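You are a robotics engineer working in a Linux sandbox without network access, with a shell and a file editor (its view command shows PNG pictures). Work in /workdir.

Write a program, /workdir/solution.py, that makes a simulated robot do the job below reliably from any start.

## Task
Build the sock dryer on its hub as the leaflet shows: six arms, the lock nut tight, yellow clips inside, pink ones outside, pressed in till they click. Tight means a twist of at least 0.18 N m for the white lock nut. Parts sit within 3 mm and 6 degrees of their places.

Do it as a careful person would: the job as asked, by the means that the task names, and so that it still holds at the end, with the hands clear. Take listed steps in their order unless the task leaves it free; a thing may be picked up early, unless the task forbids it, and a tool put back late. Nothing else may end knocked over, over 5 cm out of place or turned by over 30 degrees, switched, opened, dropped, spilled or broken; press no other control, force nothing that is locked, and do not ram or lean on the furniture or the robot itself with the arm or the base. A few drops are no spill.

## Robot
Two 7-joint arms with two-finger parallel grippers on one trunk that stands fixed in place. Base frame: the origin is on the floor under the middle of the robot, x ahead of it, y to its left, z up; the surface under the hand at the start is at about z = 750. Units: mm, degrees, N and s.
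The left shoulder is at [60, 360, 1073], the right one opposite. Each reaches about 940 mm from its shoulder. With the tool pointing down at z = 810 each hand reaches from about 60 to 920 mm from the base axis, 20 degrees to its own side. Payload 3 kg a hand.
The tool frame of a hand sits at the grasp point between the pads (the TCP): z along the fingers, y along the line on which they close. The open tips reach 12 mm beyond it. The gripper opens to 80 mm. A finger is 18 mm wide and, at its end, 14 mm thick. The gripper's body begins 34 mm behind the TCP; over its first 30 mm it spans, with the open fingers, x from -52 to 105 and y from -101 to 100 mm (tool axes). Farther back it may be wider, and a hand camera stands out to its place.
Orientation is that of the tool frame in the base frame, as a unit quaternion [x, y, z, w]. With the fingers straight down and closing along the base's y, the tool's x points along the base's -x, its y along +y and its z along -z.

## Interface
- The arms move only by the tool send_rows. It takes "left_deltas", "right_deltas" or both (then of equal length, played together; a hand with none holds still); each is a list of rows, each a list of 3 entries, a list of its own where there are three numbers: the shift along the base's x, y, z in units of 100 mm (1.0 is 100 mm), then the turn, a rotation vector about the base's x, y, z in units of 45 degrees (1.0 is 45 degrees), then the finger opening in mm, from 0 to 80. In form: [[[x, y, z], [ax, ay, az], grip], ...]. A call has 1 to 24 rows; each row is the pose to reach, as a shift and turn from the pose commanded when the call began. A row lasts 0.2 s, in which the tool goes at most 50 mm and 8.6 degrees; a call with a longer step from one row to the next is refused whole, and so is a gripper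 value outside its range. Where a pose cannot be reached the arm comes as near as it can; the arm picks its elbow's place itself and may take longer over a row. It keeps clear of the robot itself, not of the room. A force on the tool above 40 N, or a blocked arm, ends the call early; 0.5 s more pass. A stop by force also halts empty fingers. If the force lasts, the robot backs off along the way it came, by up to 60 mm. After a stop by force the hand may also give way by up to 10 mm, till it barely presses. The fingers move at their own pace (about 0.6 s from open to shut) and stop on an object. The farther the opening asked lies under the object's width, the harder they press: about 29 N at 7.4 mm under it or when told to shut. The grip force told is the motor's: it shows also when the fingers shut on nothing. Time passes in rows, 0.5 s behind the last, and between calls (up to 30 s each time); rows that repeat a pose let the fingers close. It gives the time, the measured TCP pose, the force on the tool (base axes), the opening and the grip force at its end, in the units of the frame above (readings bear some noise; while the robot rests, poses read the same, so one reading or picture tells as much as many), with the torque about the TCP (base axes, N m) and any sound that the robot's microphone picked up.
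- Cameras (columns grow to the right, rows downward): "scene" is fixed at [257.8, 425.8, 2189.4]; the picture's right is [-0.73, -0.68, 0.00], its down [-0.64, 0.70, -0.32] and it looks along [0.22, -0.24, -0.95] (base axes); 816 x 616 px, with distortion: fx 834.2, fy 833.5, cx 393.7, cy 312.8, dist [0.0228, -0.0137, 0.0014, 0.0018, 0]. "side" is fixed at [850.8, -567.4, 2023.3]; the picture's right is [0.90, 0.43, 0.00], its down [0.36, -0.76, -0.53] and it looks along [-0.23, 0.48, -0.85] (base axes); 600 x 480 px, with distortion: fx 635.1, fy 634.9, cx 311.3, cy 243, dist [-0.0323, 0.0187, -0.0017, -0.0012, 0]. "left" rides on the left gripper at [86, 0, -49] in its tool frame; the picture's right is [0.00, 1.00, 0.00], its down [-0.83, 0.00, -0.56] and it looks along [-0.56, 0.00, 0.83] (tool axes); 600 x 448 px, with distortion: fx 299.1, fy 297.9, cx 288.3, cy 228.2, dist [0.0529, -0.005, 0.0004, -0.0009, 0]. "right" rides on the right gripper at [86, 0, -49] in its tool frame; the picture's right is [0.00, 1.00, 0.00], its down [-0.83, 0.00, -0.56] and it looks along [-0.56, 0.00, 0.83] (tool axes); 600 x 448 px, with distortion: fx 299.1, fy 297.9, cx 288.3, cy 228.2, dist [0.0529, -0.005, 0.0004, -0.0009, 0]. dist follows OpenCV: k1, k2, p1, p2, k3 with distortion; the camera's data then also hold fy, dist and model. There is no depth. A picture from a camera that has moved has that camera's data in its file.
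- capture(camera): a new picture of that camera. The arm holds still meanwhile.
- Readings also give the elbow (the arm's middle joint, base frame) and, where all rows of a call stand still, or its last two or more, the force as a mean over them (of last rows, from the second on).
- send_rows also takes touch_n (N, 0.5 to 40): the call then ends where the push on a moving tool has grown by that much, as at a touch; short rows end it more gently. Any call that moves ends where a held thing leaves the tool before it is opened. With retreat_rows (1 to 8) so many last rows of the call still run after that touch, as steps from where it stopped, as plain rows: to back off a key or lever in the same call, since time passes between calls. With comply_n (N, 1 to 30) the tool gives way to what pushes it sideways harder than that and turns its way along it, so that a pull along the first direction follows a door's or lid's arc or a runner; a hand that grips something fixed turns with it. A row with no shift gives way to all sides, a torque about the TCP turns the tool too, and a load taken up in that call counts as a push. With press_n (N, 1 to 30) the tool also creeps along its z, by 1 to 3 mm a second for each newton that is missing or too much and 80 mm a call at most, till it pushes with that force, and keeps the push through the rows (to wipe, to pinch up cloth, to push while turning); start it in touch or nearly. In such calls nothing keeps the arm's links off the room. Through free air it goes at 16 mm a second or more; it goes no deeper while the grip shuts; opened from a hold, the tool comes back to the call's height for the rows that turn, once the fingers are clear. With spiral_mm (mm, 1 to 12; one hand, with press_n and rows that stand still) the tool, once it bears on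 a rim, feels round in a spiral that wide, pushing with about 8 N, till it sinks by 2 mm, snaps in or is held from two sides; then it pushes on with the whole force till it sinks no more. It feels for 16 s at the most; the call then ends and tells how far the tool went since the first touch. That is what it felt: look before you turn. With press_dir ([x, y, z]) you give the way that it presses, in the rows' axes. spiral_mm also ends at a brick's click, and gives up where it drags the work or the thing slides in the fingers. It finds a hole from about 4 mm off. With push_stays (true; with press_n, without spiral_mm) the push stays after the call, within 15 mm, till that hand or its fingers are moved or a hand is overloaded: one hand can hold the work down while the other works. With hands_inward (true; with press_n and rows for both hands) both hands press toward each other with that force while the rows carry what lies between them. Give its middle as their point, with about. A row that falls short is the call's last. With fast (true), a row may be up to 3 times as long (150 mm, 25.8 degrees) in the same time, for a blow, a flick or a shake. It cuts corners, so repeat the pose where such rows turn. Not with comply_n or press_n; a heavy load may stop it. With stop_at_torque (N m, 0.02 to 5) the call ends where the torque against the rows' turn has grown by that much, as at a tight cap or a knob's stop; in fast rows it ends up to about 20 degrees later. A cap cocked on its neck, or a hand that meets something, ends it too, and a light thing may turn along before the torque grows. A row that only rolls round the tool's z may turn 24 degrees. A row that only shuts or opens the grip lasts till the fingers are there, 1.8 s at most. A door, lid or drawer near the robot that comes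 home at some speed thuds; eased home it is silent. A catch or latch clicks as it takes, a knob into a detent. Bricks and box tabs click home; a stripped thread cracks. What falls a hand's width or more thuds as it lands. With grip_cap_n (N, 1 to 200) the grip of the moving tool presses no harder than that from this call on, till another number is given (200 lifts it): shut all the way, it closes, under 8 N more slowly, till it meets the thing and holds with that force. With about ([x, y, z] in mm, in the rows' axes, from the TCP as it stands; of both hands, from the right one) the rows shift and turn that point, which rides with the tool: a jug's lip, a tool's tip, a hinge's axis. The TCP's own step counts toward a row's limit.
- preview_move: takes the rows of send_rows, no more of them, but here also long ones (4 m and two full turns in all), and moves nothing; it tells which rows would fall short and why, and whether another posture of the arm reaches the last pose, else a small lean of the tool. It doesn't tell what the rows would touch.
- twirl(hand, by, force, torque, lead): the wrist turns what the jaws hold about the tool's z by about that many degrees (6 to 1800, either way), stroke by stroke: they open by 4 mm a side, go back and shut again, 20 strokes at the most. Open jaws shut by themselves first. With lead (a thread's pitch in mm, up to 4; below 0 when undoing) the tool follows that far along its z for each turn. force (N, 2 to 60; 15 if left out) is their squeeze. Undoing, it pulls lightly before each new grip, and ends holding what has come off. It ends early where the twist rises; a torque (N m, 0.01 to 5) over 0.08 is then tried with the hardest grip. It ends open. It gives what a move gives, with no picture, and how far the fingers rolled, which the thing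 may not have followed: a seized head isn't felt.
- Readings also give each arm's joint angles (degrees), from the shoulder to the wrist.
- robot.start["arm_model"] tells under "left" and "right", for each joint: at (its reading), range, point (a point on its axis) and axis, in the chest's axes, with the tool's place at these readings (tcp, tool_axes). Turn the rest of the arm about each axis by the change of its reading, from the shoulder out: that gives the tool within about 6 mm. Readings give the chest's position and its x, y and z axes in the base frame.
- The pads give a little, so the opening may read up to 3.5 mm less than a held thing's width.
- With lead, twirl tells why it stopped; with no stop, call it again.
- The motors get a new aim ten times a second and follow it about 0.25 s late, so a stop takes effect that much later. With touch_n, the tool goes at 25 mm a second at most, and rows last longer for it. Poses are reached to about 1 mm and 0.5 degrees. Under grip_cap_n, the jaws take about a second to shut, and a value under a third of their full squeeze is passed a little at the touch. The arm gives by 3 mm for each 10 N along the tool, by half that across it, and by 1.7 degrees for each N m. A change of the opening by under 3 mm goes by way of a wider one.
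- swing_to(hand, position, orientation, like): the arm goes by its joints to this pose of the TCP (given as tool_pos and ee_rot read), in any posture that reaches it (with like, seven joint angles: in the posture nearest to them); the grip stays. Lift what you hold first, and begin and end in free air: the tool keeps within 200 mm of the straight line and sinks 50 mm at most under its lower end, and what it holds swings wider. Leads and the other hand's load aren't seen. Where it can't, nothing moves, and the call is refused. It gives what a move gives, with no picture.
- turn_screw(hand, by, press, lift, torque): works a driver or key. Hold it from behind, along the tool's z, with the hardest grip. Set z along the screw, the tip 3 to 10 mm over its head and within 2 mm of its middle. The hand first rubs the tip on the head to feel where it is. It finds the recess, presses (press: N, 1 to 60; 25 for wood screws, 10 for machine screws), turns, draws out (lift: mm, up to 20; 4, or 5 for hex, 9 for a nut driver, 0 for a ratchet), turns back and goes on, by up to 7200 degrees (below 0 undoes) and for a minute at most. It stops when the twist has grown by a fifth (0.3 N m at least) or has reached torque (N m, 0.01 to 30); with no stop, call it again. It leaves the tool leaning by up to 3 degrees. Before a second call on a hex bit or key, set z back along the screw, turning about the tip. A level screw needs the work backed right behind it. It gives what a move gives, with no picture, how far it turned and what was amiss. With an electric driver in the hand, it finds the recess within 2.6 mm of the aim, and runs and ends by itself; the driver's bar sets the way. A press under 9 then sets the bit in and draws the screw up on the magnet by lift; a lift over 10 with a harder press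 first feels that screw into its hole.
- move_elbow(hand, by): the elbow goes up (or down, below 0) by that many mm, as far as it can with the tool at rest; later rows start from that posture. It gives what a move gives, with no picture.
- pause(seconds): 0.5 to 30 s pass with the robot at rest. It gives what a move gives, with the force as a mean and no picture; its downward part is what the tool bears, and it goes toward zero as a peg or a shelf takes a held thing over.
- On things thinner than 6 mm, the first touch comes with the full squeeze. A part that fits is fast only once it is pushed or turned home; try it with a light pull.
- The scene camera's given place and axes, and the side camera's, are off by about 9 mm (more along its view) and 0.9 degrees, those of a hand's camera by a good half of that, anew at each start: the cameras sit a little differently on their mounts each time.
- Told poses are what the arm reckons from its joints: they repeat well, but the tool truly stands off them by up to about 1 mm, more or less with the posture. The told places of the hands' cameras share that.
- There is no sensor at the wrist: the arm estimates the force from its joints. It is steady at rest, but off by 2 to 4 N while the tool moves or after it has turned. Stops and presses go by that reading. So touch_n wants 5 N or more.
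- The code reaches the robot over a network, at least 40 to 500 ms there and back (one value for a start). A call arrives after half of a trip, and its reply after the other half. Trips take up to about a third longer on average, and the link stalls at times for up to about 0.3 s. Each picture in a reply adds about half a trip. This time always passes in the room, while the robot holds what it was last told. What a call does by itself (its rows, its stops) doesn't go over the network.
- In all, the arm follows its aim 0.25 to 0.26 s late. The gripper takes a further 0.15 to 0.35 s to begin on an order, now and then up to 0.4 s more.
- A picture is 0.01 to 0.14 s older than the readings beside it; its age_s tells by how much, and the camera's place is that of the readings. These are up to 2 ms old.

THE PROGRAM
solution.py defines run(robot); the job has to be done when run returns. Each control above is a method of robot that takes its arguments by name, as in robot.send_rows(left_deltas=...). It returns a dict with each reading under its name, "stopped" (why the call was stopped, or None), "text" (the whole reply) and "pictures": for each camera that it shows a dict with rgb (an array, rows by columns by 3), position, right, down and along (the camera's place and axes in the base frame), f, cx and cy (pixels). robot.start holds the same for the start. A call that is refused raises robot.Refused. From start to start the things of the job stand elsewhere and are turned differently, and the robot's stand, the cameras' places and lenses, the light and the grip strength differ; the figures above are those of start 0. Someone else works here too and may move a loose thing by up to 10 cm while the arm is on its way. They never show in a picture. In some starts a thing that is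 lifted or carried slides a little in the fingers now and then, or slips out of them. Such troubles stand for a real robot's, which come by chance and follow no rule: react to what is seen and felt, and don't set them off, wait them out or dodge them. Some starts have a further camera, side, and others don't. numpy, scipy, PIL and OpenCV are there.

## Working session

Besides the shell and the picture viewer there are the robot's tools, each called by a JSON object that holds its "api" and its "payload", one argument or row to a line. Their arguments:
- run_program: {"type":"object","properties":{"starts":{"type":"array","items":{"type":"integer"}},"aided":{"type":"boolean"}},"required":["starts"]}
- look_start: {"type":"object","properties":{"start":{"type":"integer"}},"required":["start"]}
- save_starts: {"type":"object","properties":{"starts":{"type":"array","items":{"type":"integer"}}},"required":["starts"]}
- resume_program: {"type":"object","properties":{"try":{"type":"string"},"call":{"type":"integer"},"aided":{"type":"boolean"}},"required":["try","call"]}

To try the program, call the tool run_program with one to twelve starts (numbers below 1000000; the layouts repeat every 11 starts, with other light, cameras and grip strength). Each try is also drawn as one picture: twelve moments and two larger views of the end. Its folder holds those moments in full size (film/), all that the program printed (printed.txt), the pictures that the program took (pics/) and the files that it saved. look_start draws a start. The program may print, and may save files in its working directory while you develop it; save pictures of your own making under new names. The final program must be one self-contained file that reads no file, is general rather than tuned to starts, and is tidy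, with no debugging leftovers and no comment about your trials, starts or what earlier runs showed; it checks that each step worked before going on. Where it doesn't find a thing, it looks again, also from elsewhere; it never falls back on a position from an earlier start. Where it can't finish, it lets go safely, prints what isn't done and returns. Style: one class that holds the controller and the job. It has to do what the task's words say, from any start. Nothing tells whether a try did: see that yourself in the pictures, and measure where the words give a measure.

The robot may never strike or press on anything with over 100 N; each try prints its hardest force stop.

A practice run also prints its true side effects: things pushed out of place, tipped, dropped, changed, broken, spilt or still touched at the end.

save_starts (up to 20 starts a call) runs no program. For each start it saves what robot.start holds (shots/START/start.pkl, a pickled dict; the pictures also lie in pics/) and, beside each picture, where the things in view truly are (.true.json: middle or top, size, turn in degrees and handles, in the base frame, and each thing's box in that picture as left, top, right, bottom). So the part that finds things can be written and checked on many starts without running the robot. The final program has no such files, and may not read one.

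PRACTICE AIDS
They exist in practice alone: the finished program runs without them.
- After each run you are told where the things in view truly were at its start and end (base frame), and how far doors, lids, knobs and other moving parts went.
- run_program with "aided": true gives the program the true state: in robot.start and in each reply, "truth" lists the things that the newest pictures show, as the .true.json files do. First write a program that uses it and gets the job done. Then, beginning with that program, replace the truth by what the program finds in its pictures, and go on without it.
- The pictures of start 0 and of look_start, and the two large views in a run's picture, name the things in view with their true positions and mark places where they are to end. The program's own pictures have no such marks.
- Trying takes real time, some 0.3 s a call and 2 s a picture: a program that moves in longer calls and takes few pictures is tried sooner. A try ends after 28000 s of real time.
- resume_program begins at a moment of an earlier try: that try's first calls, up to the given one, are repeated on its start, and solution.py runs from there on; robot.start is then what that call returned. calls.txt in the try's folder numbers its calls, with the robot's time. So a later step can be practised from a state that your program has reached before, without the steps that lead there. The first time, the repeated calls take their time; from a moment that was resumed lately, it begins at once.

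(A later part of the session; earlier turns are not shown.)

```bash
cd /workdir; sed -n 400,780p src/e_job.py
```

```text
                if score > 0.7:
                    accept(pose, score)
                elif score > 0.58:
                    doubtful.append((pose, score))
        for pose, score in sorted(doubtful, key=lambda find: -find[1]):
            accept(pose, score)

    def sightings(self, shot, kind):
        """Places on the bench or the stand where an unexplained patch has the colour and size of a part."""
        mask = cv2.morphologyEx(self.unexplained(shot, kind), cv2.MORPH_OPEN, np.ones((4, 4), np.uint8))
        _, labels, stats, centres = cv2.connectedComponentsWithStats(mask)
        for label in 1 + np.argsort(-stats[1:, 4]):
            floor = TABLE_Z + JIG_HEIGHT * (shot.stand[labels == label].mean() > 0.5)
            point = ground(shot, [centres[label]], floor + 12)[0]
            distance = np.linalg.norm(point - shot.pose[:3, 3])
            if distance < SIGHT and 130 < stats[label, 4] * (distance / shot.focal[0]) ** 2 < 7000:
                near, far = (cv2.dilate(np.uint8(labels == label), np.ones((size, size), np.uint8)) for size in (9, 21))
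                if cv2.mean(shot.masks["mat"] + shot.masks["wood"], far - near)[0] > 0.35:
                    yield point

    def examine(self, kind, point, known=None):
        """Views a spot from three sides. Returns the pose of the part there, however it lies, or None."""
        shots, evidence = [], []
        while len(shots) < 3 and (shot := self.look(point, (190, 260), shots)):
            self.cover(shot, kind.shape, shift(*point) @ kind.lies[1] @ shift(*np.negative(kind.middle)), known)
            ruled_out = (shot.masks[kind.colour] + shot.hidden == 0).astype(np.float32)
            evidence.append(cv2.GaussianBlur(self.unexplained(shot, kind, known) - ruled_out, (0, 0), 4))
            shots.append(shot)
        best = 0.5, None
        for guess in guess_lies(shots, evidence, kind, point) if len(shots) > 1 else ():
            for shot in shots:
                self.cover(shot, kind.shape, guess, known)
            pose, score = refit(shots, kind, [guess], LOOSE, coarse=(20, 12, 8, 4))
            if score > best[0]:
                best = score, pose
        self.log("EXAMINED", kind.name, point.round(), None if best[1] is None else to_vector(best[1]), "score", best[0])  #DEV
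        return best[1]

    def look(self, point, distances=(340,), earlier=()):
        """A picture of a point from a side not yet tried, with nothing large in the way; or None."""
        out = point[:2] - self.jig[:2, 3]
        by_stand = point - np.r_[unit(out) * max(np.linalg.norm(out) - JIG_RADIUS - 8, 0), -8]

        def drawback(hand, pose):
            eye = (pose @ hand.camera)[:3, 3]
            screens = [blocked(shape, apply(inverse(frame), eye), apply(inverse(frame), [end]), reach)[0]
                       for shape, frame, end, reach in ((STAND, self.jig, point if earlier else by_stand, 1.0),
                                                        (LEAFLET, self.leaflet, point, 0.8))]
            alike = [max(55 - angle_between(eye - point, shot.pose[:3, 3] - point), 0) for shot in earlier]
            return 300 * sum(screens) + 2 * sum(alike) + 0.3 * np.linalg.norm(eye - point)

        views = [(cost + drawback(hand, pose), hand, pose) for hand, distance in product(self.hands, distances)
                 if hand.calibrated for cost, _, pose in self.views(hand, point, distance)]
        if not views:
            return None
        _, hand, pose = min(views, key=lambda view: view[0])
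        self.mishaps.append((hand.name, pose))
        self.travel(hand, pose, 80)
        return self.snap(hand)

    def around(self, radius, angles):
        return [self.jig[:3, 3] + apply(turn("z", angle), (radius, 0, -JIG_HEIGHT)) for angle in angles]

    def search(self):
        """Looks about till every part is known: where one was lost, then all round the stand."""
        places = self.leads + self.around(270, (-155, -110, -65, -20, 20, 65, 110, 155)) + [self.jig[:3, 3]]
        places += self.around(470, (125, 95, 65, -65, -95, -125)) * self.surveyed
        visited, examined = [], []
        for place in places:
            if not any(self.missing(kind) for kind in KINDS.values()):
                break
            if any(np.linalg.norm(place - other) < 80 for other in visited) or not (shot := self.look(place)):
                continue
            visited.append(place)
            self.log("look", place.round(), [self.missing(kind) for kind in KINDS.values()])  #DEV
            self.notice(shot)
            for kind in KINDS.values():
                for point in self.sightings(shot, kind) if self.surveyed else ():
                    if self.missing(kind) and all(np.linalg.norm(point - other) > 35 for other in examined):
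                        examined.append(point)
                        if (pose := self.examine(kind, point)) is not None:
                            self.add(kind, pose, 0, astray=True)
        self.leads = []

    # ------------------------------------------------------------ planning

    def way_out(self, part, grasp, others):
        """Shifts that take a gripped part off its support, out from under the stand's edge and up; or None."""
        kind, held = part.kind, grasp.pose @ grasp.hold
        others = others[others[:, 2] > support(part) + 2]
        if grasp.twist and box_distance(apply(inverse(held), others), kind.shape.boxes) < (-3 if part.astray else 2):
            return None
        rise = np.array([0, 0, 4.0 + PEG_LENGTH * (support(part) > TABLE_Z + 5)])
        points = (apply(held, kind.shape.cloud) - self.jig[:3, 3]) * [1, 1, 0]

        def under(offset):
            return (held[2, 3] < self.jig[2, 3] - JIG_THICKNESS
                    and np.linalg.norm((points + offset)[:, :2], axis=1).min() < JIG_RADIUS + 6)

        if not under(rise) and not under(grasp.way):
            return [rise, grasp.way]
        load = SimpleNamespace(kind=kind, hold=grasp.hold)
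        for angle in (0, 25, -25, 50, -50, 75, -75):
            steps = np.outer(np.arange(5, 160, 5), apply(turn("z", angle), unit(points.mean(0))))
            aside = next((step for step in steps if not under(step) and not under(step + grasp.way)), None)
            if aside is not None and all(
                    self.room(shift(*offset) @ grasp.pose, grasp.site.width, others, carried) > 0.5 for offset, carried
                    in ((rise + aside / 2, None), (rise + aside, load), (grasp.way + aside, None))):
                return [rise, rise + aside, grasp.way + aside]
        return None

    def picks(self, part, choice, seating=True):
        """The grasps of a part that a hand can make, each with its hand and cost, the cheapest first."""
        options = [grasp for grasp in grasps(part.kind, part.pose, support(part), choice)
                   if grasp.seats or not seating]
        others = self.obstacles(part)
        cloud, picks = np.vstack([others, apply(part.pose, part.kind.shape.cloud)]), []
        for hand in self.hands if options else []:
            poses, ways, openings = zip(*[(each.pose, each.way, each.opening) for each in options])
            for cost, angles, grasp in zip(*self.effort(hand, poses, ways, openings, cloud, choice.spare), options):
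                out = self.way_out(part, grasp, others) if np.isfinite(cost) else None
                if out:
                    picks.append(SimpleNamespace(hand=hand, part=part, grasp=grasp, wrist=angles[6], out=out,
                                                 cost=cost + grasp.cost + 8 * hand.parked + 20 * (len(out) - 2)))
        return sorted(picks, key=lambda pick: pick.cost)

    def carries(self, picks, goals, spare=1.0):
        """Every way to bring a part from one of its picks to one of the goals, the cheapest first."""
        plans, cloud = [], self.obstacles(*(pick.part for pick in picks))
        for hand in self.hands:
            options, index, poses, openings, spots = [], {}, [], [], []
            for pick, goal in product([pick for pick in picks if pick.hand is hand], goals):
                for yaw in goal.kind.alike:
                    pose = goal.pose @ turn("z", yaw) @ inverse(pick.grasp.hold)
                    if pose[2, 2] < -0.6:
                        number = index.setdefault(tuple((pose * [25, 25, 25, 0.5]).round().ravel()), len(poses))
                        options.append((pick, goal, yaw, number))
                        if number == len(poses):
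                            poses.append(pose)
                            openings.append(pick.grasp.site.width + 12)
                            spots.append(goal.pose[:3, 3])
            if poses:
                ways = np.tile([0, 0, 30.0], (len(poses), 1))
                costs, joints = self.effort(hand, poses, ways, openings, cloud, spare)
                eyes = (shift(z=goals[0].kind.hover) @ poses @ hand.camera)[:, :3, 3]
                sight = cKDTree(cloud).query(np.linspace(spots, eyes, 24)[8:], distance_upper_bound=9)[0].min(0)
                costs += 25 * (sight < 5)
                plans += [SimpleNamespace(pick=pick, goal=goal, yaw=yaw, effort=costs[number] + pick.grasp.cost,
                                          cost=pick.cost + costs[number] + goal.cost
                                          + 0.03 * abs(joints[number, 6] - pick.wrist))
                          for pick, goal, yaw, number in options if np.isfinite(costs[number])]
        return sorted(plans, key=lambda plan: plan.cost)

    def rests(self, kind, seats):
        """Free places where a part can be set down, to be gripped anew and mounted from there."""
        if kind.stands:
            poses = self.rack_holes
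        else:
            poses = [self.jig @ turn("z", angle) @ shift(120) @ turn("z", yaw)
                     for angle, yaw in product(range(30, 360, 60), kind.yaws)]
        others = np.vstack([apply(part.pose, part.kind.shape.cloud) for part in self.parts])
        for pose in poses:
            if box_distance(apply(inverse(pose), others), kind.shape.boxes) > 6:
                onward = self.carries(self.picks(SimpleNamespace(kind=kind, pose=pose), PLAIN), seats)
                if onward:
                    yield SimpleNamespace(kind=kind, pose=pose, final=False, cost=onward[0].cost + DETOUR)

    def plan(self, kind, parts, choice=USUAL):
        """Which of these parts to move next: straight to a seat, the hardest seat first, or else to a rest."""
        seats, table = self.open_seats(kind), []
        for part in parts:
            direct = self.carries(self.picks(part, PLAIN), seats)
            if not direct or direct[0].cost > DETOUR / 2:
                direct = self.carries(self.picks(part, choice)[:40], seats, choice.spare) or direct
            table.append([next((plan for plan in direct if plan.goal is seat), None) for seat in seats])
        pairs = zip(*linear_sum_assignment([[plan.cost if plan else 400 for plan in row] for row in table]))
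        plans = [table[row][column] for row, column in pairs if table[row][column]]
        easy = [plan for plan in plans if plan.cost < 1.5 * DETOUR]
        if easy:
            return min(easy, key=lambda plan: plan.cost - 2 * plan.effort)
        rests = list(self.rests(kind, seats))
        for part in parts:
            plans += self.carries(self.picks(part, choice, seating=False)[:30], rests, choice.spare)[:1]
        if plans:
            return min(plans, key=lambda plan: plan.cost)
        return None

    def meetings(self, giver):
        """The picks by which the other hand can take over a load, each with the part's pose at the meeting."""
        part, taker, cloud = giver.load, self.hands[giver is self.hands[0]], self.obstacles()
        leans = np.array([MEETING @ turn("z", yaw) @ turn("x", roll) @ turn("y", pitch)
                          for yaw, roll, pitch in product((-25, 0, 25), (-20, 0, 20), range(0, 360, 20))])
        options = takeovers(part.kind, part.hold, part.grasp.site.width)
        for grasp in sorted(options, key=lambda grasp: grasp.cost)[:10]:
            tools = inverse(part.hold), grasp.pose
            facing, across = np.eye(4), HANDS[giver.name] * unit((tools[1] - tools[0])[:3, 2])
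            facing[:3, :3] = np.linalg.svd([across])[2][[1, 1, 2]]
            facing[:2, :3] = np.cross(across, facing[2, :3]), across
            poses, costs = leans @ facing @ shift(*-grasp.pose[:3, 3]), grasp.cost + 2 * DETOUR
            for hand, tool in zip((giver, taker), poses @ np.array(tools)[:, None]):
                effort, joints = self.effort(hand, tool, np.zeros((len(tool), 3)), [50] * len(tool), cloud)
                costs = costs + effort + 40 * (1 + tool[:, 2, 2]) ** 2
            best = np.argmin(costs)
            if np.isfinite(costs[best]):
                yield SimpleNamespace(hand=taker, part=part, grasp=grasp, wrist=joints[best, 6], cost=costs[best],
                                      meeting=poses[best])

    def shoves(self, part):
        """Pushes that bring a part to where it can be gripped: cost, hand, first and last tool pose, the part's pose."""
        kind, before = part.kind, part.pose
        others, cloud = self.obstacles(part), self.obstacles()
        for touch, direction, tools in pushes(kind, before, support(part)):
            starts, ways, shut = shift(*-6 * direction) @ tools, -40 * tools[:, :3, 2], np.zeros(len(tools))
            firsts = [self.effort(hand, starts, ways, shut, cloud, TIGHT.spare)[0] for hand in self.hands]
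            for length in (30, 60, 100) if np.isfinite(firsts).any() else ():
                after, ends = pushed(kind, before, touch, length * direction), shift(*length * direction) @ tools
                if box_distance(apply(inverse(after), others), kind.shape.boxes) < 5:
                    continue
                part.pose = after
                onward = self.picks(part, USUAL, seating=False)
                part.pose = before
                for hand, first in zip(self.hands, firsts) if onward else ():
                    for k in np.argsort(first)[:min(np.isfinite(first).sum(), 25)]:
                        last = self.effort(hand, [ends[k]] * 2, [ways[k], -length * direction], shut, others, TIGHT.spare)
                        yield first[k] + last[0].max() + onward[0].cost + length / 3, hand, starts[k], ends[k], after

    def seat_pose(self, seat):
        pose = (seat.base.part.pose if seat.base else self.hub) @ seat.local
        return swung(pose, -NUT_DRAG) if seat.kind is KINDS["arm"] else pose

    def open_seats(self, kind):
        seats = [seat for seat in self.seats if seat.kind is kind and not seat.part]
        for seat in seats:
            seat.pose = self.seat_pose(seat)
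        return seats

    # ------------------------------------------------------------ watching the work

    def see_hub(self, shot):
        """Follows the hub, which has some play in its stand."""
        self.cover(shot, HUB, self.hub)
        in_view = coverage(shot, HUB, self.hub, "white")[0]
        pose, agreement = max((fit([shot], HUB, self.hub @ turn("z", yaw), self.hub, SNUG) for yaw in (-1, 0, 1)),
                              key=lambda found: found[1])
        self.log("  hub", to_vector(inverse(self.jig) @ pose)[[0, 1, 5]], "score", agreement, "view", in_view)  #DEV
        if in_view > 0.2 and agreement > 0.65 and max(gap(pose, self.jig)) < 3.5:
            self.hub = pose

    def see_mounted(self, shot, seat):
        """Follows a mounted arm with its clips, or a mounted clip; notices if it is gone."""
        part, kind = seat.part, seat.kind
        self.cover(shot, kind.shape, part.pose, part)
        if seat.base:
            pose, score = refit([shot], kind, [part.pose], SNUG, coarse=(5,))
        else:
            guesses = [swung(self.hub @ seat.local, angle) for angle in (0, -2, 2)] + [part.pose]
            pose, score = refit([shot], kind, guesses, SNUG, guesses[0] @ shift(PIN_RADIUS - ARM_RADIUS), coarse=())
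        in_view, coloured, _ = coverage(shot, kind.shape, pose, kind.colour)
        self.log("  seen", kind.name, to_vector(inverse(self.hub @ seat.local if not seat.base else self.seat_pose(seat)) @ pose)[[0, 1, 2, 5]], "score", score, "view", in_view, "col", coloured)  #DEV
        if in_view > 0.6 and coloured < (0.15 if seat.base else 0.4):
            self.forget(part)
            raise RuntimeError(f"the {kind.name} does not sit in its place")
        if in_view > 0.15 and score > 0.5:
            for other in self.seats:
                if other.base is seat and other.part:
                    other.part.pose = pose @ inverse(part.pose) @ other.part.pose
            part.pose = pose

    def see_nut(self, shot, nut):
        """Finds how high the nut is on the stud. Tells whether it is seen there."""
        self.cover(shot, NUT, nut.pose, nut)
        guesses = [self.hub @ shift(z=z) for z in np.arange(ARM_TOP, STUD_TOP + 1, 1.5)]
        pose, agreement = max((fit([shot], NUT, guess, guess, (0.5, 0.5, 3, 1, 1, 0.01)) for guess in guesses),
                              key=lambda found: found[1])
        self.log("  nut", to_vector(inverse(self.hub) @ pose), "score", agreement)  #DEV
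        if agreement > 0.5:
            nut.pose = pose
        return agreement > 0.5

    def see_loose(self, hand, part, planned):
        """Checks a loose part from close by; returns a tool pose planned for it, moved along with it."""
        kind, before = part.kind, part.pose
        self.notice(self.snap(hand), part)
        part.pose = min((part.pose @ turn("z", yaw) for yaw in kind.alike), key=lambda pose: gap(pose, before)[1])
        if kind is KINDS["nut"]:
            part.pose[:3, :3] = before[:3, :3]
        pose = part.pose @ inverse(before) @ planned
        self.log("  hover", to_vector(inverse(planned) @ pose), "d", part.seen_from, "known", any(other is part for other in self.parts))  #DEV
        if not any(other is part for other in self.parts) or np.any(np.array(gap(pose, planned)) > (6, 10)):
            raise RuntimeError(f"the {kind.name} is not where it was seen")
        return pose

    def see_load(self, hand, shot):
        """Finds how the part truly sits between the fingers."""
        part, frame = hand.load, shot.tool @ PAD
        kind, held = part.kind, inverse(PAD) @ part.hold
        self.cover(shot, kind.shape, frame @ held, part)
        spread = (2, 0.3, 2, 0.3, 4, 8 if part.grasp.site.play else 0.3)
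        slides = [shift(z=-6), shift(z=6), shift(-6), shift(6), turn("y", -10), turn("y", 10)]
        slides += [turn("z", angle) for angle in (-12, 12) if part.grasp.site.play]

        def judge(pose, coarse=()):
            pose, score = refit([shot], kind, [pose], spread, frame, coarse)
            return score - coverage(shot, kind.shape, pose, kind.colour)[2], score, pose

        merit, score, pose = judge(frame @ held)
        first = merit  #DEV
        if score < 0.8:
            rough = max((judge(frame @ slide @ held, (16, 8, 4)) for slide in slides), key=lambda found: found[0])[2]
            foot = shift(*(rough - frame)[:3, 3]) @ frame
            polished = [judge(foot @ turn("y", angle) @ inverse(foot) @ rough) for angle in (-4, 0, 4)]
            merit, score, pose = max([(merit + 0.04, score, pose)] + polished, key=lambda found: found[0])
        self.log("  load", to_vector(inverse(frame) @ pose @ inverse(held)), "score", score, "merit", first, merit)  #DEV
        if score > 0.45:
            part.hold = inverse(shot.tool) @ pose
        part.pose = shot.tool @ part.hold

    def see_goal(self, shot, goal):
        """Where the picture shows a goal: a seat moves with the hub or the arm that it is on."""
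        if not goal.final:
            return goal.pose
        if goal.base:
            self.see_mounted(shot, goal.base)
        else:
            self.see_hub(shot)
        return self.seat_pose(goal)

    def inspect(self):
        """Looks the work over from above, and notices any part that has left its seat."""
        views = [(cost, hand, pose) for hand in self.hands
                 for cost, _, pose in self.views(hand, apply(self.jig, (0, 0, ARM_TOP)), 290, (20, 30))]
        if not views:
            raise RuntimeError("the work cannot be seen from above")
        _, hand, pose = min(views, key=lambda view: view[0])
        self.travel(hand, pose, 80)
        shot = self.snap(hand)
        self.see_hub(shot)
        self.hub = self.hub @ turn("z", slot_yaw(shot, self.hub @ shift(z=ARM_TOP), (34, 36, 38, 40)))
        self.log("  yaw", to_vector(inverse(self.jig) @ self.hub)[5])  #DEV
        for seat in self.seats:
            if seat.part and seat.kind is not KINDS["nut"]:
                self.see_mounted(shot, seat)

    def crooked(self):
        """The seats whose arms have swung aside on their pins, the worst first."""
        def stray(seat):
            return abs(apply(inverse(self.hub @ seat.local) @ seat.part.pose, (HOLE_AT["pink"], 0, 0))[1])

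        return sorted((seat for seat in self.seats if seat.kind is KINDS["arm"] and stray(seat) > STRAY),
                      key=stray, reverse=True)

    # ------------------------------------------------------------ handling the parts

    def grip(self, hand, grasp, pose, touch=9):
        """Comes in by touch to the pose of a grasp and shuts the fingers."""
        if not self.move(hand, pose @ shift(z=-24), pose, pose, 0, pace=10, touch_n=touch + grasp.twist / 5):
            self.withdraw(hand, grasp, pose, "the fingers met something on their way in")
        self.set_fingers(hand, 0)
        self.log("  grip", self.opening(hand), self.reading[hand.name + "_finger_force"], self.force(hand), to_vector(inverse(pose) @ self.tool(hand)))  #DEV

    def check_grip(self, hand, grasp, pose):
        """Gives up a grasp unless the fingers have stopped at the part's width."""
        if not -4.5 < self.opening(hand) - grasp.site.width < 3:
            self.withdraw(hand, grasp, pose, "a part was not gripped as planned")

    def withdraw(self, hand, grasp, pose, reason=None):
        """Opens and leaves a grasp by the way it came; with a reason, because the grasp failed."""
        self.set_fingers(hand, grasp.opening)
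        self.move(hand, pose @ APPROACH, pace=18)
        if reason:
            self.mishaps.append((hand.name, pose))
            raise RuntimeError(reason)

    def pick_up(self, pick):
        """Checks the part from close by, grips and lifts it."""
        hand, part, grasp = pick.hand, pick.part, pick.grasp
        self.log("PICK", part.kind.name, hand.name, to_vector(part.pose).round(), "site", grasp.site.point, grasp.site.axis.round(1), "lean", round(angle_between(grasp.pose[:3, 2], (0, 0, -1))), "twist", round(grasp.twist), "cost", round(pick.cost))  #DEV
        self.travel(hand, grasp.pose @ APPROACH, grasp.opening)
        pose = self.see_loose(hand, part, grasp.pose)
        self.grip(hand, grasp, pose)
        out = [shift(*offset) @ pose for offset in pick.out]
```

```bash
cd /workdir; sed -n 780,1110p src/e_job.py
```

```text
        out = [shift(*offset) @ pose for offset in pick.out]
        if grasp.twist and len(out) > 2:
            self.mishaps.append((hand.name, pose))
            self.move(hand, *out[:-1], pace=10)
            pose, out = out[-2], out[-1:]
        self.check_grip(hand, grasp, pose)
        if racked(part):
            self.rack_holes.append(part.pose)
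        elif support(part) < TABLE_Z + 3 and not part.astray:
            self.bare_spots.append(apply(part.pose, part.kind.middle))
        hand.load, part.hold, part.grasp = part, grasp.hold, grasp
        self.move(hand, *out, pace=15)
        self.check_load(hand)

    def hand_over(self, giver, pick):
        """Passes the load to the other hand, which grips it from another side."""
        taker, part, grasp = pick.hand, pick.part, pick.grasp
        self.log("HAND OVER", part.kind.name, "to", taker.name, "site", grasp.site.point, grasp.site.axis.round(1), "lean", round(angle_between(grasp.pose[:3, 2], (0, 0, -1))), "cost", round(grasp.cost), round(pick.cost), (pick.meeting @ inverse(part.hold))[:3, 2], (pick.meeting @ grasp.pose)[:3, 2])  #DEV
        self.park(taker)
        self.travel(giver, pick.meeting @ inverse(part.hold))
        self.see_load(giver, self.snap(giver))
        pose = part.pose @ grasp.pose
        if np.any(np.array(gap(pose, pick.meeting @ grasp.pose)) > (7, 8)):
            raise RuntimeError(f"the {part.kind.name} sits in the fingers otherwise than planned")
        self.travel(taker, pose @ shift(z=-110), grasp.opening)
        self.move(taker, pose @ APPROACH, pace=25)
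        self.snap(taker)  #DEV
        self.grip(taker, grasp, pose, touch=14)
        self.check_grip(taker, grasp, pose)
        self.set_fingers(giver, part.grasp.site.width + 14)
        giver.load, taker.load, part.hold, part.grasp = None, part, grasp.hold, grasp
        self.move(giver, giver.aim @ shift(z=-90), pace=20)
        self.check_load(taker)

    @staticmethod
    def mountable(part):
        """Whether a part can be mounted as it is held; the nut has to lie on the axis that the wrist turns about."""
        centred = part.hold[2, 2] < -0.9985 and abs(apply(part.hold, (0, 0, 15))[0]) < 2
        return part.grasp.seats and (centred or part.kind is not KINDS["nut"])

    def put_down(self, hand, goal, yaw):
        """Carries the load over its goal, lines the two up by eye and lowers it till it sits."""
        part, tries = hand.load, 0
        above, place = shift(z=part.kind.hover), goal.pose @ turn("z", yaw)
        planned = target = place @ inverse(part.hold)
        for _ in range(6):
            self.travel(hand, above @ target)
            shot, hand.idle = self.snap(hand), self.force(hand)
            self.see_load(hand, shot)
            place = self.see_goal(shot, goal) @ turn("z", yaw)
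            target = place @ inverse(part.hold)
            if np.any(np.array(gap(target, planned)) > (8, 6)) or goal.final and not self.mountable(part):
                raise RuntimeError(f"the {part.kind.name} sits in the fingers otherwise than planned")
            if np.any(np.array(gap(above @ target, hand.aim)) > (4, 3)):
                continue
            if self.insert(hand, above @ target, target, goal):
                part.pose = place
                return
            self.move(hand, shift(z=5) @ hand.aim, above @ target, pace=8)
            self.check_load(hand)
            tries += 1
            if tries == 3:
                break
        self.mishaps.append((hand.name, target))
        raise RuntimeError(f"the {part.kind.name} did not go into its place")

    def insert(self, hand, start, target, goal):
        """Lowers the load by touch, feeling for the hole if it lands on the rim. True if it went home."""
        def height():
            self.check_load(hand)
            self.log("  insert", (self.tool(hand) - target)[:3, 3], "F", self.force(hand) - hand.idle, self.heard)  #DEV
            return self.tool(hand)[2, 3] - target[2, 3]

        def press(**options):
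            self.move(hand, hand.aim, hand.aim, hand.aim, press_dir=[0, 0, -1], **options)
            self.take_stock(hand)
            return height()

        self.heard = ""
        if goal.final and goal.kind is KINDS["nut"]:
            self.move(hand, start, shift(z=-10) @ target, pace=2, touch_n=6)
            return -5 < height() < 2
        self.move(hand, start, shift(z=-3 if goal.final else -0.5) @ target, pace=2.5, touch_n=11)
        high = height() > 2.2
        if high and (goal.final or goal.kind.stands) and "snap" not in self.heard:
            high = press(press_n=12, spiral_mm=4) > 2.2
        if not (goal.final and goal.kind.stands):
            return not (high and goal.final)
        if not high and "snap" not in self.heard:
            press(press_n=20)
        return "snap" in self.heard

    def let_go(self, hand):
        """Takes the push off the part, opens and draws the fingers up."""
        part, hand.load = hand.load, None
        part.hold, opening = None, part.grasp.site.width + 12
        self.move(hand, shift(z=0.3 * max((self.force(hand) - hand.idle)[2], 0)) @ hand.aim, opening)
        self.set_fingers(hand, opening)
        self.move(hand, shift(z=36) @ hand.aim, pace=18)

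    def deliver(self, plan):
        """Brings what a hand holds to its seat or its rest."""
        hand, part, goal = plan.pick.hand, plan.pick.part, plan.goal
        self.log("  to", "seat" if goal.final else "REST", goal.pose[:2, 3].round(), "cost", round(plan.cost))  #DEV
        self.put_down(hand, goal, plan.yaw)
        if not goal.final:
            self.let_go(hand)
            part.astray = True
            return
        part.seat, goal.part = goal, part
        if part.kind is KINDS["nut"]:
            hand.load = part.hold = None
            self.tighten(hand, goal)
        else:
            self.let_go(hand)
            self.see_mounted(self.snap(hand), goal)

    def tighten(self, hand, seat):
        """Screws the nut, which lies between the fingers, down onto the arms till it is tight."""
        nut, upright = seat.part, turn("z", heading(hand.aim)) @ DOWN
        for _ in range(8):
            self.call("twirl", hand=hand.name, by=720, lead=THREAD_LEAD, torque=NUT_TORQUE)
            self.take_stock(hand)
            stiff = "torque asked for" in (self.reading["stopped"] or "")
            self.log("  twirl", self.tool(hand)[:3, 3], self.opening(hand), self.force(hand), self.joints(hand), self.heard)  #DEV
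            seen = self.see_nut(self.snap(hand), nut)
            height = (nut.pose - self.hub)[2, 3] - ARM_TOP
            if stiff and height < 1.5:
                self.tight = True
                break
            if not seen:
                break
            self.move(hand, shift(*self.hub[:2, 3], nut.pose[2, 3] + 17) @ upright, pace=3, touch_n=9)
            if stiff:
                self.call("twirl", hand=hand.name, by=-360, lead=-THREAD_LEAD)
                self.take_stock(hand)
        self.set_fingers(hand, 55)
        self.move(hand, shift(z=36) @ hand.aim, pace=18)
        if not self.tight:
            raise RuntimeError("the lock nut is not yet tight")

    def return_to_nut(self):
        """Takes up the tightening again; a nut that is not seen on the stud counts as lost."""
        seat = next(seat for seat in self.seats if seat.kind is KINDS["nut"])
        picks = self.picks(seat.part, PLAIN)
        if picks:
            hand, grasp = picks[0].hand, picks[0].grasp
            self.travel(hand, grasp.pose @ APPROACH, grasp.opening)
            if self.see_nut(self.snap(hand), seat.part):
                self.grip(hand, grasp, shift(*(seat.part.pose - grasp.pose @ grasp.hold)[:3, 3]) @ grasp.pose)
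                self.tighten(hand, seat)
                return
        self.forget(seat.part)
        raise RuntimeError("the lock nut is not on the stud")

    def straighten(self, seat):
        """Swings a crooked arm back by gripping it, or its outer clip, where that ought to be. False if it cannot."""
        outer = [other.part for other in self.seats if other.base is seat][-1]
        part, place = (outer, CLIP_SITES[0]) if outer else (seat.part, ARM_SITES[1])
        for pick in self.picks(part, USUAL):
            if pick.grasp.site is place and not pick.grasp.twist:
                self.corrections += 1
                self.log("STRAIGHTEN", seat.part.pose[:2, 3].round())  #DEV
                pose = self.hub @ seat.local @ inverse(seat.part.pose) @ pick.grasp.pose
                self.travel(pick.hand, pose @ APPROACH, pick.grasp.opening + 4)
                self.grip(pick.hand, pick.grasp, pose)
                self.withdraw(pick.hand, pick.grasp, pose)
                return True
        return False

    def bring(self, kind, parts):
        """Takes one of these parts to a seat or a rest, or else just picks it up. False if none can be gripped."""
        for choice in (USUAL, TIGHT):
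            if plan := self.plan(kind, parts, choice):
                self.pick_up(plan.pick)
                self.deliver(plan)
                return True
            picks = sorted((pick for part in parts for pick in self.picks(part, choice, seating=False)),
                           key=lambda pick: pick.cost)
            if picks:
                passable = (pick for pick in picks[:80] if any(takeovers(kind, pick.grasp.hold, pick.grasp.site.width)))
                self.pick_up(next(passable, picks[0]))
                return True
        return False

    def shove(self, parts):
        """Pushes one of these parts, which cannot be gripped where they lie. False if there is no way to."""
        options = [(*option, part) for part in parts if not racked(part)
                   for option in self.shoves(part) if np.isfinite(option[0])]
        if not options:
            return False
        _, hand, start, end, after, part = min(options, key=lambda option: option[0])
        self.log("SHOVE", part.kind.name, hand.name, to_vector(part.pose).round(), "->", to_vector(after).round(), to_vector(start @ DOWN).round(), round(_), len(options))  #DEV
        self.travel(hand, start @ APPROACH, 0)
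        self.set_fingers(hand, 0)
        moved = self.see_loose(hand, part, start) @ inverse(start)
        if self.move(hand, moved @ start, moved @ end, pace=5, touch_n=10):
            part.pose = after
        self.mishaps.append((hand.name, start))
        back = shift(*4 * unit((start - end)[:3, 3])) @ hand.aim
        self.move(hand, back, back @ APPROACH, pace=15)
        self.forget(part)
        return True

    def lay_down(self, hand):
        """Sets the load down on an open spot of the bench where a part lay before, to be found anew there."""
        part, cloud, poses = hand.load, self.obstacles(), []
        for spot, yaw in product(self.bare_spots or self.around(320, (90, -90)), range(0, 360, 30)):
            pose = turn("z", yaw) @ part.grasp.pose
            lowest = min(apply(pose @ part.hold, part.kind.shape.cloud)[:, 2].min(),
                         apply(pose, box_points(hand_boxes(50)))[..., 2].min())
            poses.append(shift(*(spot - apply(pose @ part.hold, part.kind.middle))[:2], TABLE_Z + 30 - lowest) @ pose)
        costs = self.effort(hand, poses, np.tile([0, 0, -24.0], (len(poses), 1)), [70] * len(poses), cloud, 0.3)[0]
        costs -= np.minimum(cKDTree(cloud[:, :2]).query(np.array(poses)[:, :2, 3])[0], 140)
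        costs -= [3 * self.room(pose, 80, cloud + [0, 0, 30], part) for pose in poses]
        pose = poses[np.argmin(costs)]
        self.log("LAY DOWN", part.kind.name, pose[:3, 3].round(), costs.min())  #DEV
        self.travel(hand, pose)
        hand.idle = self.force(hand)
        self.move(hand, shift(z=-29) @ pose, pace=4, touch_n=8)
        part.pose = hand.aim @ part.hold
        self.let_go(hand)
        self.forget(part)

    def carry_on(self, hand):
        """Plans for a part that a hand holds: to a seat or a rest, by way of the other hand if need be."""
        part = hand.load
        grasp = SimpleNamespace(hold=part.hold, site=part.grasp.site, cost=0.0)
        picks = [SimpleNamespace(hand=hand, part=part, grasp=grasp, wrist=self.joints(hand)[6], cost=0.0)]
        seats = self.open_seats(part.kind)
        plans = self.carries(picks, seats, TIGHT.spare) if self.mountable(part) else []
        if not plans or plans[0].cost > DETOUR:
            rests = list(self.rests(part.kind, seats))
            plans += self.carries(picks, rests, TIGHT.spare) + self.carries(list(self.meetings(hand)), seats + rests)
        if not plans:
            self.lay_down(hand)
            return
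        plan = min(plans, key=lambda plan: plan.cost)
        if plan.pick.hand is not hand:
            self.hand_over(hand, plan.pick)
        self.deliver(plan)

    # ------------------------------------------------------------ the job

    def prepare(self):
        """Finds the hub, calibrates both cameras on it and surveys the bench."""
        first, shots = self.find_jig(), []
        for hand in sorted(self.hands, key=lambda hand: hand is not first):
            shots += self.calibrate(hand)
            for place in self.around(290, HANDS[hand.name] * np.array([110, 55])):
                if shot := self.look(place):
                    self.notice(shot)
                    shots.append(shot)
        self.leaflet = find_leaflet(shots, self.jig)[0]
        self.log("jig", to_vector(self.jig), "leaflet", to_vector(self.leaflet))  #DEV
        self.search()
        self.surveyed = True
        self.search()

    def mount(self, kind):
        """Moves one part of a kind, first any that has gone astray."""
        if self.leads or not self.loose(kind):
            self.search()
        loose = self.loose(kind)
        for part in loose:
            if part.doubted and (pose := self.examine(kind, apply(part.pose, kind.middle), part)) is not None:
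                part.pose, part.seen_from, part.astray = pose, 0, True
            part.doubted = False
        astray = [part for part in loose if part.astray]
        for parts in [astray] * (0 < len(astray) < len(loose)) + [loose] * bool(loose):
            if self.bring(kind, parts) or self.shove(parts):
                return
        raise RuntimeError(f"no further {kind.name} " + ("can be reached" if loose else "was found"))

    def step(self):
        """Does the next thing in the leaflet's order. True once nothing is left to do."""
        due = next((seat.kind for seat in self.seats if not seat.part), None)
        laden = next((hand for hand in self.hands if hand.load), None)
        if not all(hand.calibrated for hand in self.hands):
            self.prepare()
        elif laden and laden.load.kind is due:
            self.carry_on(laden)
        elif laden:
            self.lay_down(laden)
        elif not self.tight and not self.open_seats(KINDS["nut"]):
            self.return_to_nut()
        elif due is not self.stage:
            self.inspect()
            if not (self.tight and self.corrections < 12 and any(self.straighten(seat) for seat in self.crooked())):
                self.stage = due
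        elif due:
            self.mount(due)
        return self.stage is None

    def build(self):
        """Steps on till the job is done or nothing has got on for a while; then frees and clears the hands."""
        best = idle = 0
        while idle < PATIENCE:
            try:
                self.checkpoint()  #DEV
                if self.step():
                    break
            except RuntimeError as trouble:
                print(f"Planning anew: {trouble}.")
            done = sum(seat.part is not None for seat in self.seats) + self.corrections
            best, idle = max(best, done), 0 if done > best else idle + 1
        for hand, _ in product(self.hands, range(2)):
            try:
                if hand.load:
                    self.lay_down(hand)
                self.park(hand)
            except RuntimeError as trouble:
                print(f"While clearing the hands: {trouble}.")
        self.report()

    def report(self):
        undone = [f"{count} x {kind.name} not mounted" for kind in KINDS.values()
                  if (count := sum(seat.kind is kind and not seat.part for seat in self.seats))]
        undone += ["the lock nut is not tight"] * (not self.tight)
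        undone = undone or ["an arm stands a little crooked"] * bool(self.crooked())
        print("Not done: " + "; ".join(undone) + "." if undone else "The sock dryer is built.")


def run(robot):
    SockDryerJob(robot).build()
```

```bash
cd /workdir; cat dev/wrap.py dev/build.py dev/fake.py dev/brief.sh dev/ed.py; cat dev/lib.py
```

```text
# ---- development only
import pickle as _pickle, time as _time, traceback as _tb, io as _io, base64 as _b64, zlib as _zlib
np.set_printoptions(suppress=True, linewidth=220, precision=2)
_LIMIT = dict(time=1300, idle=5, stop=None)
import builtins as _bi
def print(*a):
    with open("log.txt", "a") as f: _bi.print(*a, file=f)
    if str(a[0]).startswith(("Not done", "The sock", "Traceback", "wall", "dev abort")): _bi.print(*a)
class _Abort(BaseException): pass
def _log(self, *a):
    print("[%d %.0fs]" % (getattr(self.robot, "count", 0), self.reading["time_s"]), *[round(float(x), 2) if isinstance(x, (float, np.floating)) else x for x in a])
def _shared():
    t = {"k" + n: k for n, k in KINDS.items()}
    t.update({"s%s%d" % (n, i): s for n, k in KINDS.items() for i, s in enumerate(k.sites)})
    return t
def _dump(job):
    ids = {id(v): k for k, v in _shared().items()}
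    class P(_pickle.Pickler):
        def persistent_id(self, o): return ids.get(id(o))
    f = _io.BytesIO(); d = {k: v for k, v in vars(job).items() if k not in ("robot", "latest", "log")}
    d["reading"] = {k: v for k, v in job.reading.items() if k not in ("pictures", "truth", "arm_model")}
    P(f).dump(d)
    return _b64.b64encode(_zlib.compress(f.getvalue())).decode()
def _load(text, robot):
    class U(_pickle.Unpickler):
        def persistent_load(self, k): return _shared()[k]
    job = SockDryerJob.__new__(SockDryerJob); vars(job).update(U(_io.BytesIO(_zlib.decompress(_b64.b64decode(text)))).load())
    job.robot, job.latest = robot, None
    return job
_seen = dict(best=0, idle=0)
def _checkpoint(self):
    with open("states.txt", "a") as f: f.write("%d %s\n" % (self.robot.count, _dump(self)))
    n = sum(s.part is not None for s in self.seats) + self.corrections
    _seen.update(idle=0 if n > _seen["best"] else _seen["idle"] + 1, best=max(n, _seen["best"]))
    if self.reading["time_s"] > _LIMIT["time"] or _seen["idle"] > _LIMIT["idle"] or _LIMIT["stop"] and _LIMIT["stop"](self, n): raise _Abort("dev abort at %d mounted" % n)
SockDryerJob.log, SockDryerJob.checkpoint = _log, _checkpoint
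class Recorder:
    def __init__(self, robot):
        self._r, self.start, self.Refused, self.count = robot, robot.start, robot.Refused, 0
        self._f = open("record.pk", "wb"); self._put("start", {}, robot.start)
    def _put(self, name, kw, r):
        r = dict(r)
        r["pictures"] = {c: {**p, "rgb": cv2.imencode(".png", np.ascontiguousarray(p["rgb"]), [cv2.IMWRITE_PNG_COMPRESSION, 1])[1]} for c, p in (r.get("pictures") or {}).items()}
        _pickle.dump((name, kw, r), self._f); self._f.flush()
    def __getattr__(self, name):
        def call(**kw):
            self.count += 1
            try: r = getattr(self._r, name)(**kw)
            except self.Refused as e:
                self._put(name, kw, {"refused": str(e)}); raise
            self._put(name, kw, r)
            skip = ("left_", "right_", "chest", "time_s", "stops so far", "left joints", "right joints", "stopped")
            extra = [l for l in r["text"].split("\n") if not l.startswith(skip)]
            if name != "capture" and (extra or r["stopped"]): print("    [%d] %s:" % (self.count, name), (r["stopped"] or "").split(";")[0], "|", " | ".join(extra)[:300])
            return r
        return call
_run = globals().get("run")
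def run(robot):
    t = _time.time()
    try: _run(Recorder(robot))
    except _Abort as e: print(e)
    except Exception: print(_tb.format_exc())
    print("wall", round(_time.time() - t), "cpu", round(_time.process_time()))
"""build.py [final | extra files...]: writes solution.py"""
import sys,glob
final='final' in sys.argv
text=''.join(open(f).read() for f in sorted(glob.glob('/workdir/src/*.py')))
if final:
    text=''.join(l for l in text.splitlines(True) if '#DEV' not in l)
else:
    text+=open('/workdir/dev/wrap.py').read()+''.join(open(f).read() for f in sys.argv[1:])
open('/workdir/solution.py','w').write(text); compile(text,'s','exec'); print(len(text.splitlines()),'lines')
"""Offline stand-in robot with a crude renderer: only to catch logic errors. fake.py LAYOUT [event@n ...]"""
import sys; _argv=sys.argv; __name__='x'; exec(open('/workdir/dev/simplan.py').read())
COL={'teal':(45,140,160),'yellow':(200,170,40),'pink':(210,90,130),'white':(200,200,200)}
class Fake(Ideal):
    def __init__(self,i,events):
        super().__init__(i); w=world(i); self.w=w; self.things=w.parts; self.held={h:None for h in HANDS}; self.open={h:80. for h in HANDS}; self.events=events; self.grips=0; self.t=0
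        self.cam={h:inverse(self.T[h])@make_shot(self.start['pictures'][h]).told for h in HANDS}; self.rays={}; self.rng=np.random.default_rng(i)
        for p in self.things: p.on=None
    def seats(self,kind):
        if kind.name=='arm': return [self.w.jig@turn('z',a)@shift(85) for a in range(0,360,60)]
        if kind.name=='lock nut': return [self.w.jig@shift(z=30.4)]
        return [p.pose@shift(a,0,ARM_TOP) for p in self.things if p.kind.name=='arm' and p.on for a in (0,52)]
    def drop(self,p,lie=None):
        f=self.w.floor(apply(p.pose,p.kind.middle)); xy=p.pose[:2,3]+self.rng.uniform(-25,25,2); y=turn('z',self.rng.uniform(0,360))
        if lie is None:
            L=[l@turn('z',a) for l in p.kind.lies[bool(p.kind.stands):] for a in p.kind.alike]; l=max(L,key=lambda l:l[2,:3]@p.pose[2,:3]); R=p.pose@inverse(l); R=turn('z',bearing(R[:,0]))@l; xy=apply(p.pose,p.kind.middle)[:2]
        else: R=y@p.kind.lies[lie]
        R=R@shift(*np.negative(p.kind.middle)); p.pose=shift(*xy,f-apply(R,p.kind.shape.points)[:,2].min())@R
        print('      ** dropped',p.kind.name,to_vector(p.pose).round())
    def reply(self,h,stopped=None,heard=''):
        T=self.T[h]; J,ok=postures(self.C[h],[T],0)
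        self.r={**self.r,'pictures':{},'text':'','stopped':stopped,'heard':heard,'time_s':self.t,h+'_tool_pos':T[:3,3].tolist(),h+'_ee_rot':Rotation.from_matrix(T[:3,:3]).as_quat().tolist(),h+'_opening':self.open[h],h+'_finger_force':26*(self.held[h] is not None or self.open[h]<1),h+'_joint angles':J[0].tolist()}
        return self.r
    def fingers(self,h,g):
        T=self.T[h]
        if self.held[h] and g>self.open[h]+1:
            p=self.held[h][0]; self.held[h]=None
            if any(self.held.values()): self.open[h]=g; return
            p.on=any(np.linalg.norm((s-p.pose)[:3,3])<2.5 for s in self.seats(p.kind)) or p.on
            if not p.on and not p.kind.stands: self.drop(p)
            if p.kind.stands and not p.on and abs(p.pose[2,3]-766)>2: self.drop(p)
        if self.held[h]: return
        if g<1 and self.open[h]>1:
            for p in self.things:
                L=apply(inverse(T)@p.pose,p.kind.shape.points); L=L[(abs(L[:,0])<9)&(abs(L[:,1])<self.open[h]/2+1)&(L[:,2]<12)&(L[:,2]>-12)]
                if len(L)>3:
                    self.grips+=1; hold=inverse(T)@p.pose
                    if p.kind.name=='arm' and p.pose[2,2]>.9:
                        y=inverse(p.pose)[:3,:3]@T[:3,1]; c=shift(*apply(T,(0,0,3))); hold=inverse(T)@c@turn('z',wrap(bearing(y)-90,180))@inverse(c)@p.pose
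                        L=apply(hold,p.kind.shape.points); L=L[(abs(L[:,0])<9)&(L[:,2]<12)]
                    self.held[h]=[p,hold]; self.open[h]=np.ptp(L[:,1])-.7; return
        self.open[h]=g
    def send_rows(self,**kw):
        h='left' if 'left_deltas' in kw else 'right'; T0=self.T[h]; r=self.r; super().send_rows(**kw); self.r=r; self.T[h]=T0; self.t+=.7
        ev=self.events.get(self.grips)
        if self.held[h] and ev and ev[:3]=='sli' and len(kw[h+'_deltas'])>6:
            self.events.pop(self.grips); p=self.held[h][0]; print('      **',ev)
            if ev=='slide': self.held[h][1]=PAD@turn('y',7)@shift(3,0,3)@inverse(PAD)@self.held[h][1]
            else: self.held[h]=None; self.open[h]=0; self.drop(p,int(ev[4:]))
        for d,a,g in kw[h+'_deltas']:
            T=from_vector(np.r_[0,0,0,np.array(a)*45])@T0; T[:3,3]=T0[:3,3]+np.array(d)*100; self.T[h]=T; self.t+=.2
            if self.events.get(self.grips+1)=='move' and not self.held[h]:
                for p in self.things:
                    if not p.on and not p.kind.stands and np.linalg.norm((p.pose-T)[:3,3])<90 and self.events.pop(self.grips+1,0): p.pose=shift(-60,50*np.sign(p.pose[1,3]))@p.pose@turn('z',20); print('      ** moved')
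            if self.held[h]:
                p,hold=self.held[h]; p.pose=T@hold
                for s in self.seats(p.kind) if 'touch_n' in kw or 'press_n' in kw else ():
                    pin=(-56,0,0) if p.kind.name=='arm' else (0,0,0); e=apply(p.pose,pin)-apply(s,pin); off=np.hypot(*e[:2])
                    if 'spiral_mm' in kw and off<5 or off<1 and e[2]<0:
                        self.T[h]=shift(*-e)@T; p.pose=self.T[h]@hold; return self.reply(h,'touch','snap' if p.kind.stands else '')
                    rim=0 if p.kind.name=='lock nut' else 9
                    if 1<=off<9 and e[2]<rim:
                        self.T[h]=shift(z=rim-e[2])@T; p.pose=self.T[h]@hold; return self.reply(h,'touch')
            self.fingers(h,g)
        return self.reply(h)
    def twirl(self,hand,by,lead,torque=None):
        self.count+=1; self.t+=abs(by)/12; self.fingers(hand,54); n=[p for p in self.things if p.kind.name=='lock nut'][0]
        z=n.pose[2,3]-828-by/144; n.pose=self.w.jig@shift(z=max(z,15.4)); self.T[hand]=shift(z=-by/300)@self.T[hand]
        if z<15.4:
            for p in self.things:
                if p.kind.name=='arm' and p.on: p.pose=swung(p.pose,self.rng.uniform(1,2.6))
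        return self.reply(hand,'the twist at the wrist rose to the torque asked for' if z<15.4 else None)
    def move_elbow(self,hand,by): return self.reply(hand)
    def capture(self,camera):
        self.count+=1; C=self.T[camera]@self.cam[camera]; p={**self.start['pictures'][camera],'position':C[:3,3],'right':C[:3,0],'down':C[:3,1],'along':C[:3,2]}; s=make_shot(p); H,W=s.hidden.shape
        if camera not in self.rays: self.rays[camera]=(sight_lines(s,np.stack(np.meshgrid(np.arange(W),np.arange(H)),-1))@C[:3,:3]).reshape(H,W,3)
        im=np.empty((H,W,3),np.float32); im[:]=(25,75,72); Z=np.full((H,W),np.inf)
        for shape,pose,col in [(q.kind.shape,q.pose,COL[q.kind.colour]) for q in self.things]+[(HUB,self.w.jig,COL['white']),(LEAFLET,self.w.leaflet,COL['white'])]:
            eye=apply(inverse(pose),C[:3,3]); R=(inverse(pose)@C)[:3,:3]
            for corners,faces in zip(shape.solids,shape.planes):
                m=silhouette(s,SimpleNamespace(solids=[corners]),pose,1)>0 if shape is not LEAFLET else shadow(s,shape,pose)>0
                if not m.any(): continue
                d=self.rays[camera][m]@R.T; t=entry(faces,eye,eye+d); ok=t<Z[m]; idx=tuple(a[ok] for a in np.nonzero(m))
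                if not ok.any(): continue
                P=eye+d[ok]*t[ok,None]; n=faces[(P@faces[:,:3].T+faces[:,3]).argmax(1),:3]@pose[:3,:3].T
                Z[idx]=t[ok]; im[idx]=np.outer((.72+.28*(n@[.3,.2,.93]))*(1-.25*(P[:,2]<4.2)*(shape is HUB)),col)
        D=self.rays[camera]@C[:3,:3].T
        for z in np.linspace(828,816,9):
            t=(z-C[2,3])/np.minimum(D[...,2],-1e-6); m=(np.linalg.norm(C[:2,3]+D[...,:2]*t[...,None]-self.w.jig[:2,3],axis=2)<157)&(t<Z)&(t>0); Z[m]=t[m]; im[m]=np.array((175,140,90))*(1 if z==828 else .7)
        return {'pictures':{camera:{**p,'rgb':im.astype(np.uint8)}},'text':'','stopped':None}
if len(_argv)>1:
    robot=Fake(int(_argv[1]),{int(a.split('@')[1]):a.split('@')[0] for a in _argv[2:]}); job=SockDryerJob(robot); job.checkpoint=lambda:None; t=time.time(); job.build(); print('cpu',round(time.time()-t),'sim',round(robot.t))
#!/bin/bash
# brief.sh RUN : the notable lines of a run
for d in "$@"; do echo "== $d"; grep -E "Planning anew|SHOVE|STRAIGHTEN|swing|Not done|is built|abort|Traceback|Error|REST|twist [1-9]|since the first|rose|40 N|thud|crack|elbow|wall|blocked|left the" $d/log.txt | cut -c1-${W:-170} | uniq; done
def sub(f,a,b):
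    f='/workdir/src/'+{'a':'a_geom','b':'b_models','c':'c_vision','d':'d_kin','e':'e_job'}[f]+'.py' if len(f)==1 else f
    s=open(f).read(); assert s.count(a)==1,(f,a,s.count(a)); open(f,'w').write(s.replace(a,b))
def put(f,name,text):
    """Replaces the function or method of this name."""
    import ast
    f='/workdir/src/'+{'a':'a_geom','b':'b_models','c':'c_vision','d':'d_kin','e':'e_job'}[f]+'.py'
    s=open(f).read(); L=s.splitlines(True)
    n=[x for x in ast.walk(ast.parse(s)) if isinstance(x,ast.FunctionDef) and x.name==name]; assert len(n)==1,(name,len(n)); n=n[0]
    a=min([n.lineno]+[d.lineno for d in n.decorator_list])-1; b=n.end_lineno
    if not text.strip():
        while b<len(L) and not L[b].strip(): b+=1
        open(f,'w').write(''.join(L[:a]+L[b:]).rstrip('\n')+'\n')
    else: open(f,'w').write(''.join(L[:a])+text.strip('\n')+'\n'+''.join(L[b:]))
import os; os.environ['OPENBLAS_NUM_THREADS']='1'
import pickle,sys,glob,json,time; sys.path.insert(0,'/workdir/dev')
for f in sorted(glob.glob('/workdir/src/*.py')): exec(compile(open(f).read(),f,'exec'))
from mont import mont
np.set_printoptions(suppress=True,linewidth=200,precision=2)
def overlay(shot,items,k=3,crop=None,raw=None):
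    im=cv2.resize((shot.rgb if raw is None else raw).astype(np.uint8)[:,:,::-1].copy(),None,fx=k,fy=k,interpolation=cv2.INTER_CUBIC); al=[]
    for shape,pose in items:
        i,o=visible_edges(shape,apply(inverse(pose),shot.pose[:3,3])); uv=(project(shot,apply(pose,shape.points[i]))+.5)*k-.5; al.append(uv)
        for p in uv: cv2.circle(im,(int(p[0]*8),int(p[1]*8)),6,(0,0,255),-1,cv2.LINE_AA,3)
    if crop:
        c=(al[0].min(0)+al[0].max(0))/2; x=int(np.clip(c[0]-crop[0]/2,0,im.shape[1]-crop[0])); y=int(np.clip(c[1]-crop[1]/2,0,im.shape[0]-crop[1])); im=im[y:y+crop[1],x:x+crop[0]]
    return im
def truth(i):
    seen={}
    for f in glob.glob(f'/workdir/shots/{i}/pics/*.true.json'):
        for t in json.load(open(f))['things']: seen[(t['name'],tuple(t['centre']))]=t
    return list(seen.values())
def records(folder):
    out=[]
    with open(folder+'/record.pk','rb') as f:
        while True:
            try: out.append(pickle.load(f))
            except Exception: return out
def decode(r):
    return {**r,'pictures':{c:{**p,'rgb':cv2.imdecode(p['rgb'],1)} for c,p in r['pictures'].items()}}
class End(BaseException): pass
class Replay:
    class Refused(Exception): pass
    def __init__(self,folder,stop=10**9):
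        self.rec=records(folder); self.start=decode(self.rec[0][2]); self.count=0; self.stop=stop
    def __getattr__(self,name):
        def call(**kw):
            self.count+=1
            if self.count>=min(len(self.rec),self.stop+1): raise End('end of record')
            n,k,r=self.rec[self.count]
            if n!=name: raise End(f'diverged at {self.count}: {name} vs {n}')
            if 'refused' in r: raise self.Refused(r['refused'])
            return decode(r)
        return call
def _log(self,*a): print("[%d]"%getattr(self.robot,'count',0),*[round(float(x),2) if isinstance(x,(float,np.floating)) else x for x in a])
SockDryerJob.log=_log
def label(im,t):
    im=im.copy(); cv2.putText(im,str(t),(5,22),0,.7,(0,0,0),4); cv2.putText(im,str(t),(5,22),0,.7,(0,255,255),1); return im
def calib(folder):
    """The job after prepare(), cached."""
    f=folder+'/calib.pk'
    if not os.path.exists(f):
        job=SockDryerJob(Replay(folder)); job.log=lambda *a:None; job.prepare()
        pickle.dump(dict(jig=job.jig,leaflet=job.leaflet,hands=[{k:getattr(h,k) for k in ('casts','offset','bias','mount','camera','calibrated')} for h in job.hands]),open(f,'wb'))
    c=pickle.load(open(f,'rb')); job=SockDryerJob(Replay(folder)); job.jig,job.leaflet=c['jig'],c['leaflet']
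    for h,d in zip(job.hands,c['hands']): vars(h).update(d)
    return job
def shot_at(job,i):
    R=job.robot.rec; assert R[i][0]=='capture',R[i][0]
    j=i
    while R[j][0]=='capture' or 'refused' in R[j][2] or 'time_s' not in R[j][2]: j-=1
    job.reading=R[j][2]; job.robot.count=i-1
    return job.snap(job.hands[R[i][1]['camera']=='right'])
_w=open('/workdir/dev/wrap.py').read(); exec("import pickle as _pickle, io as _io, base64 as _b64, zlib as _zlib\n"+_w[_w.index('def _shared'):_w.index('_seen =')])
def states(folder): return {int(l.split()[0]):l.split()[1] for l in open(folder+'/states.txt')}
_rep={}
def job_at(folder,i,after=False):
    """The job at the last checkpoint before call i (or the first after), on a replay."""
    S=states(folder); k=min(n for n in S if n>=i) if after else max(n for n in S if n<i)
    r=_rep.get(folder) or _rep.setdefault(folder,Replay(folder)); r.count=k; return _load(S[k],r)
```

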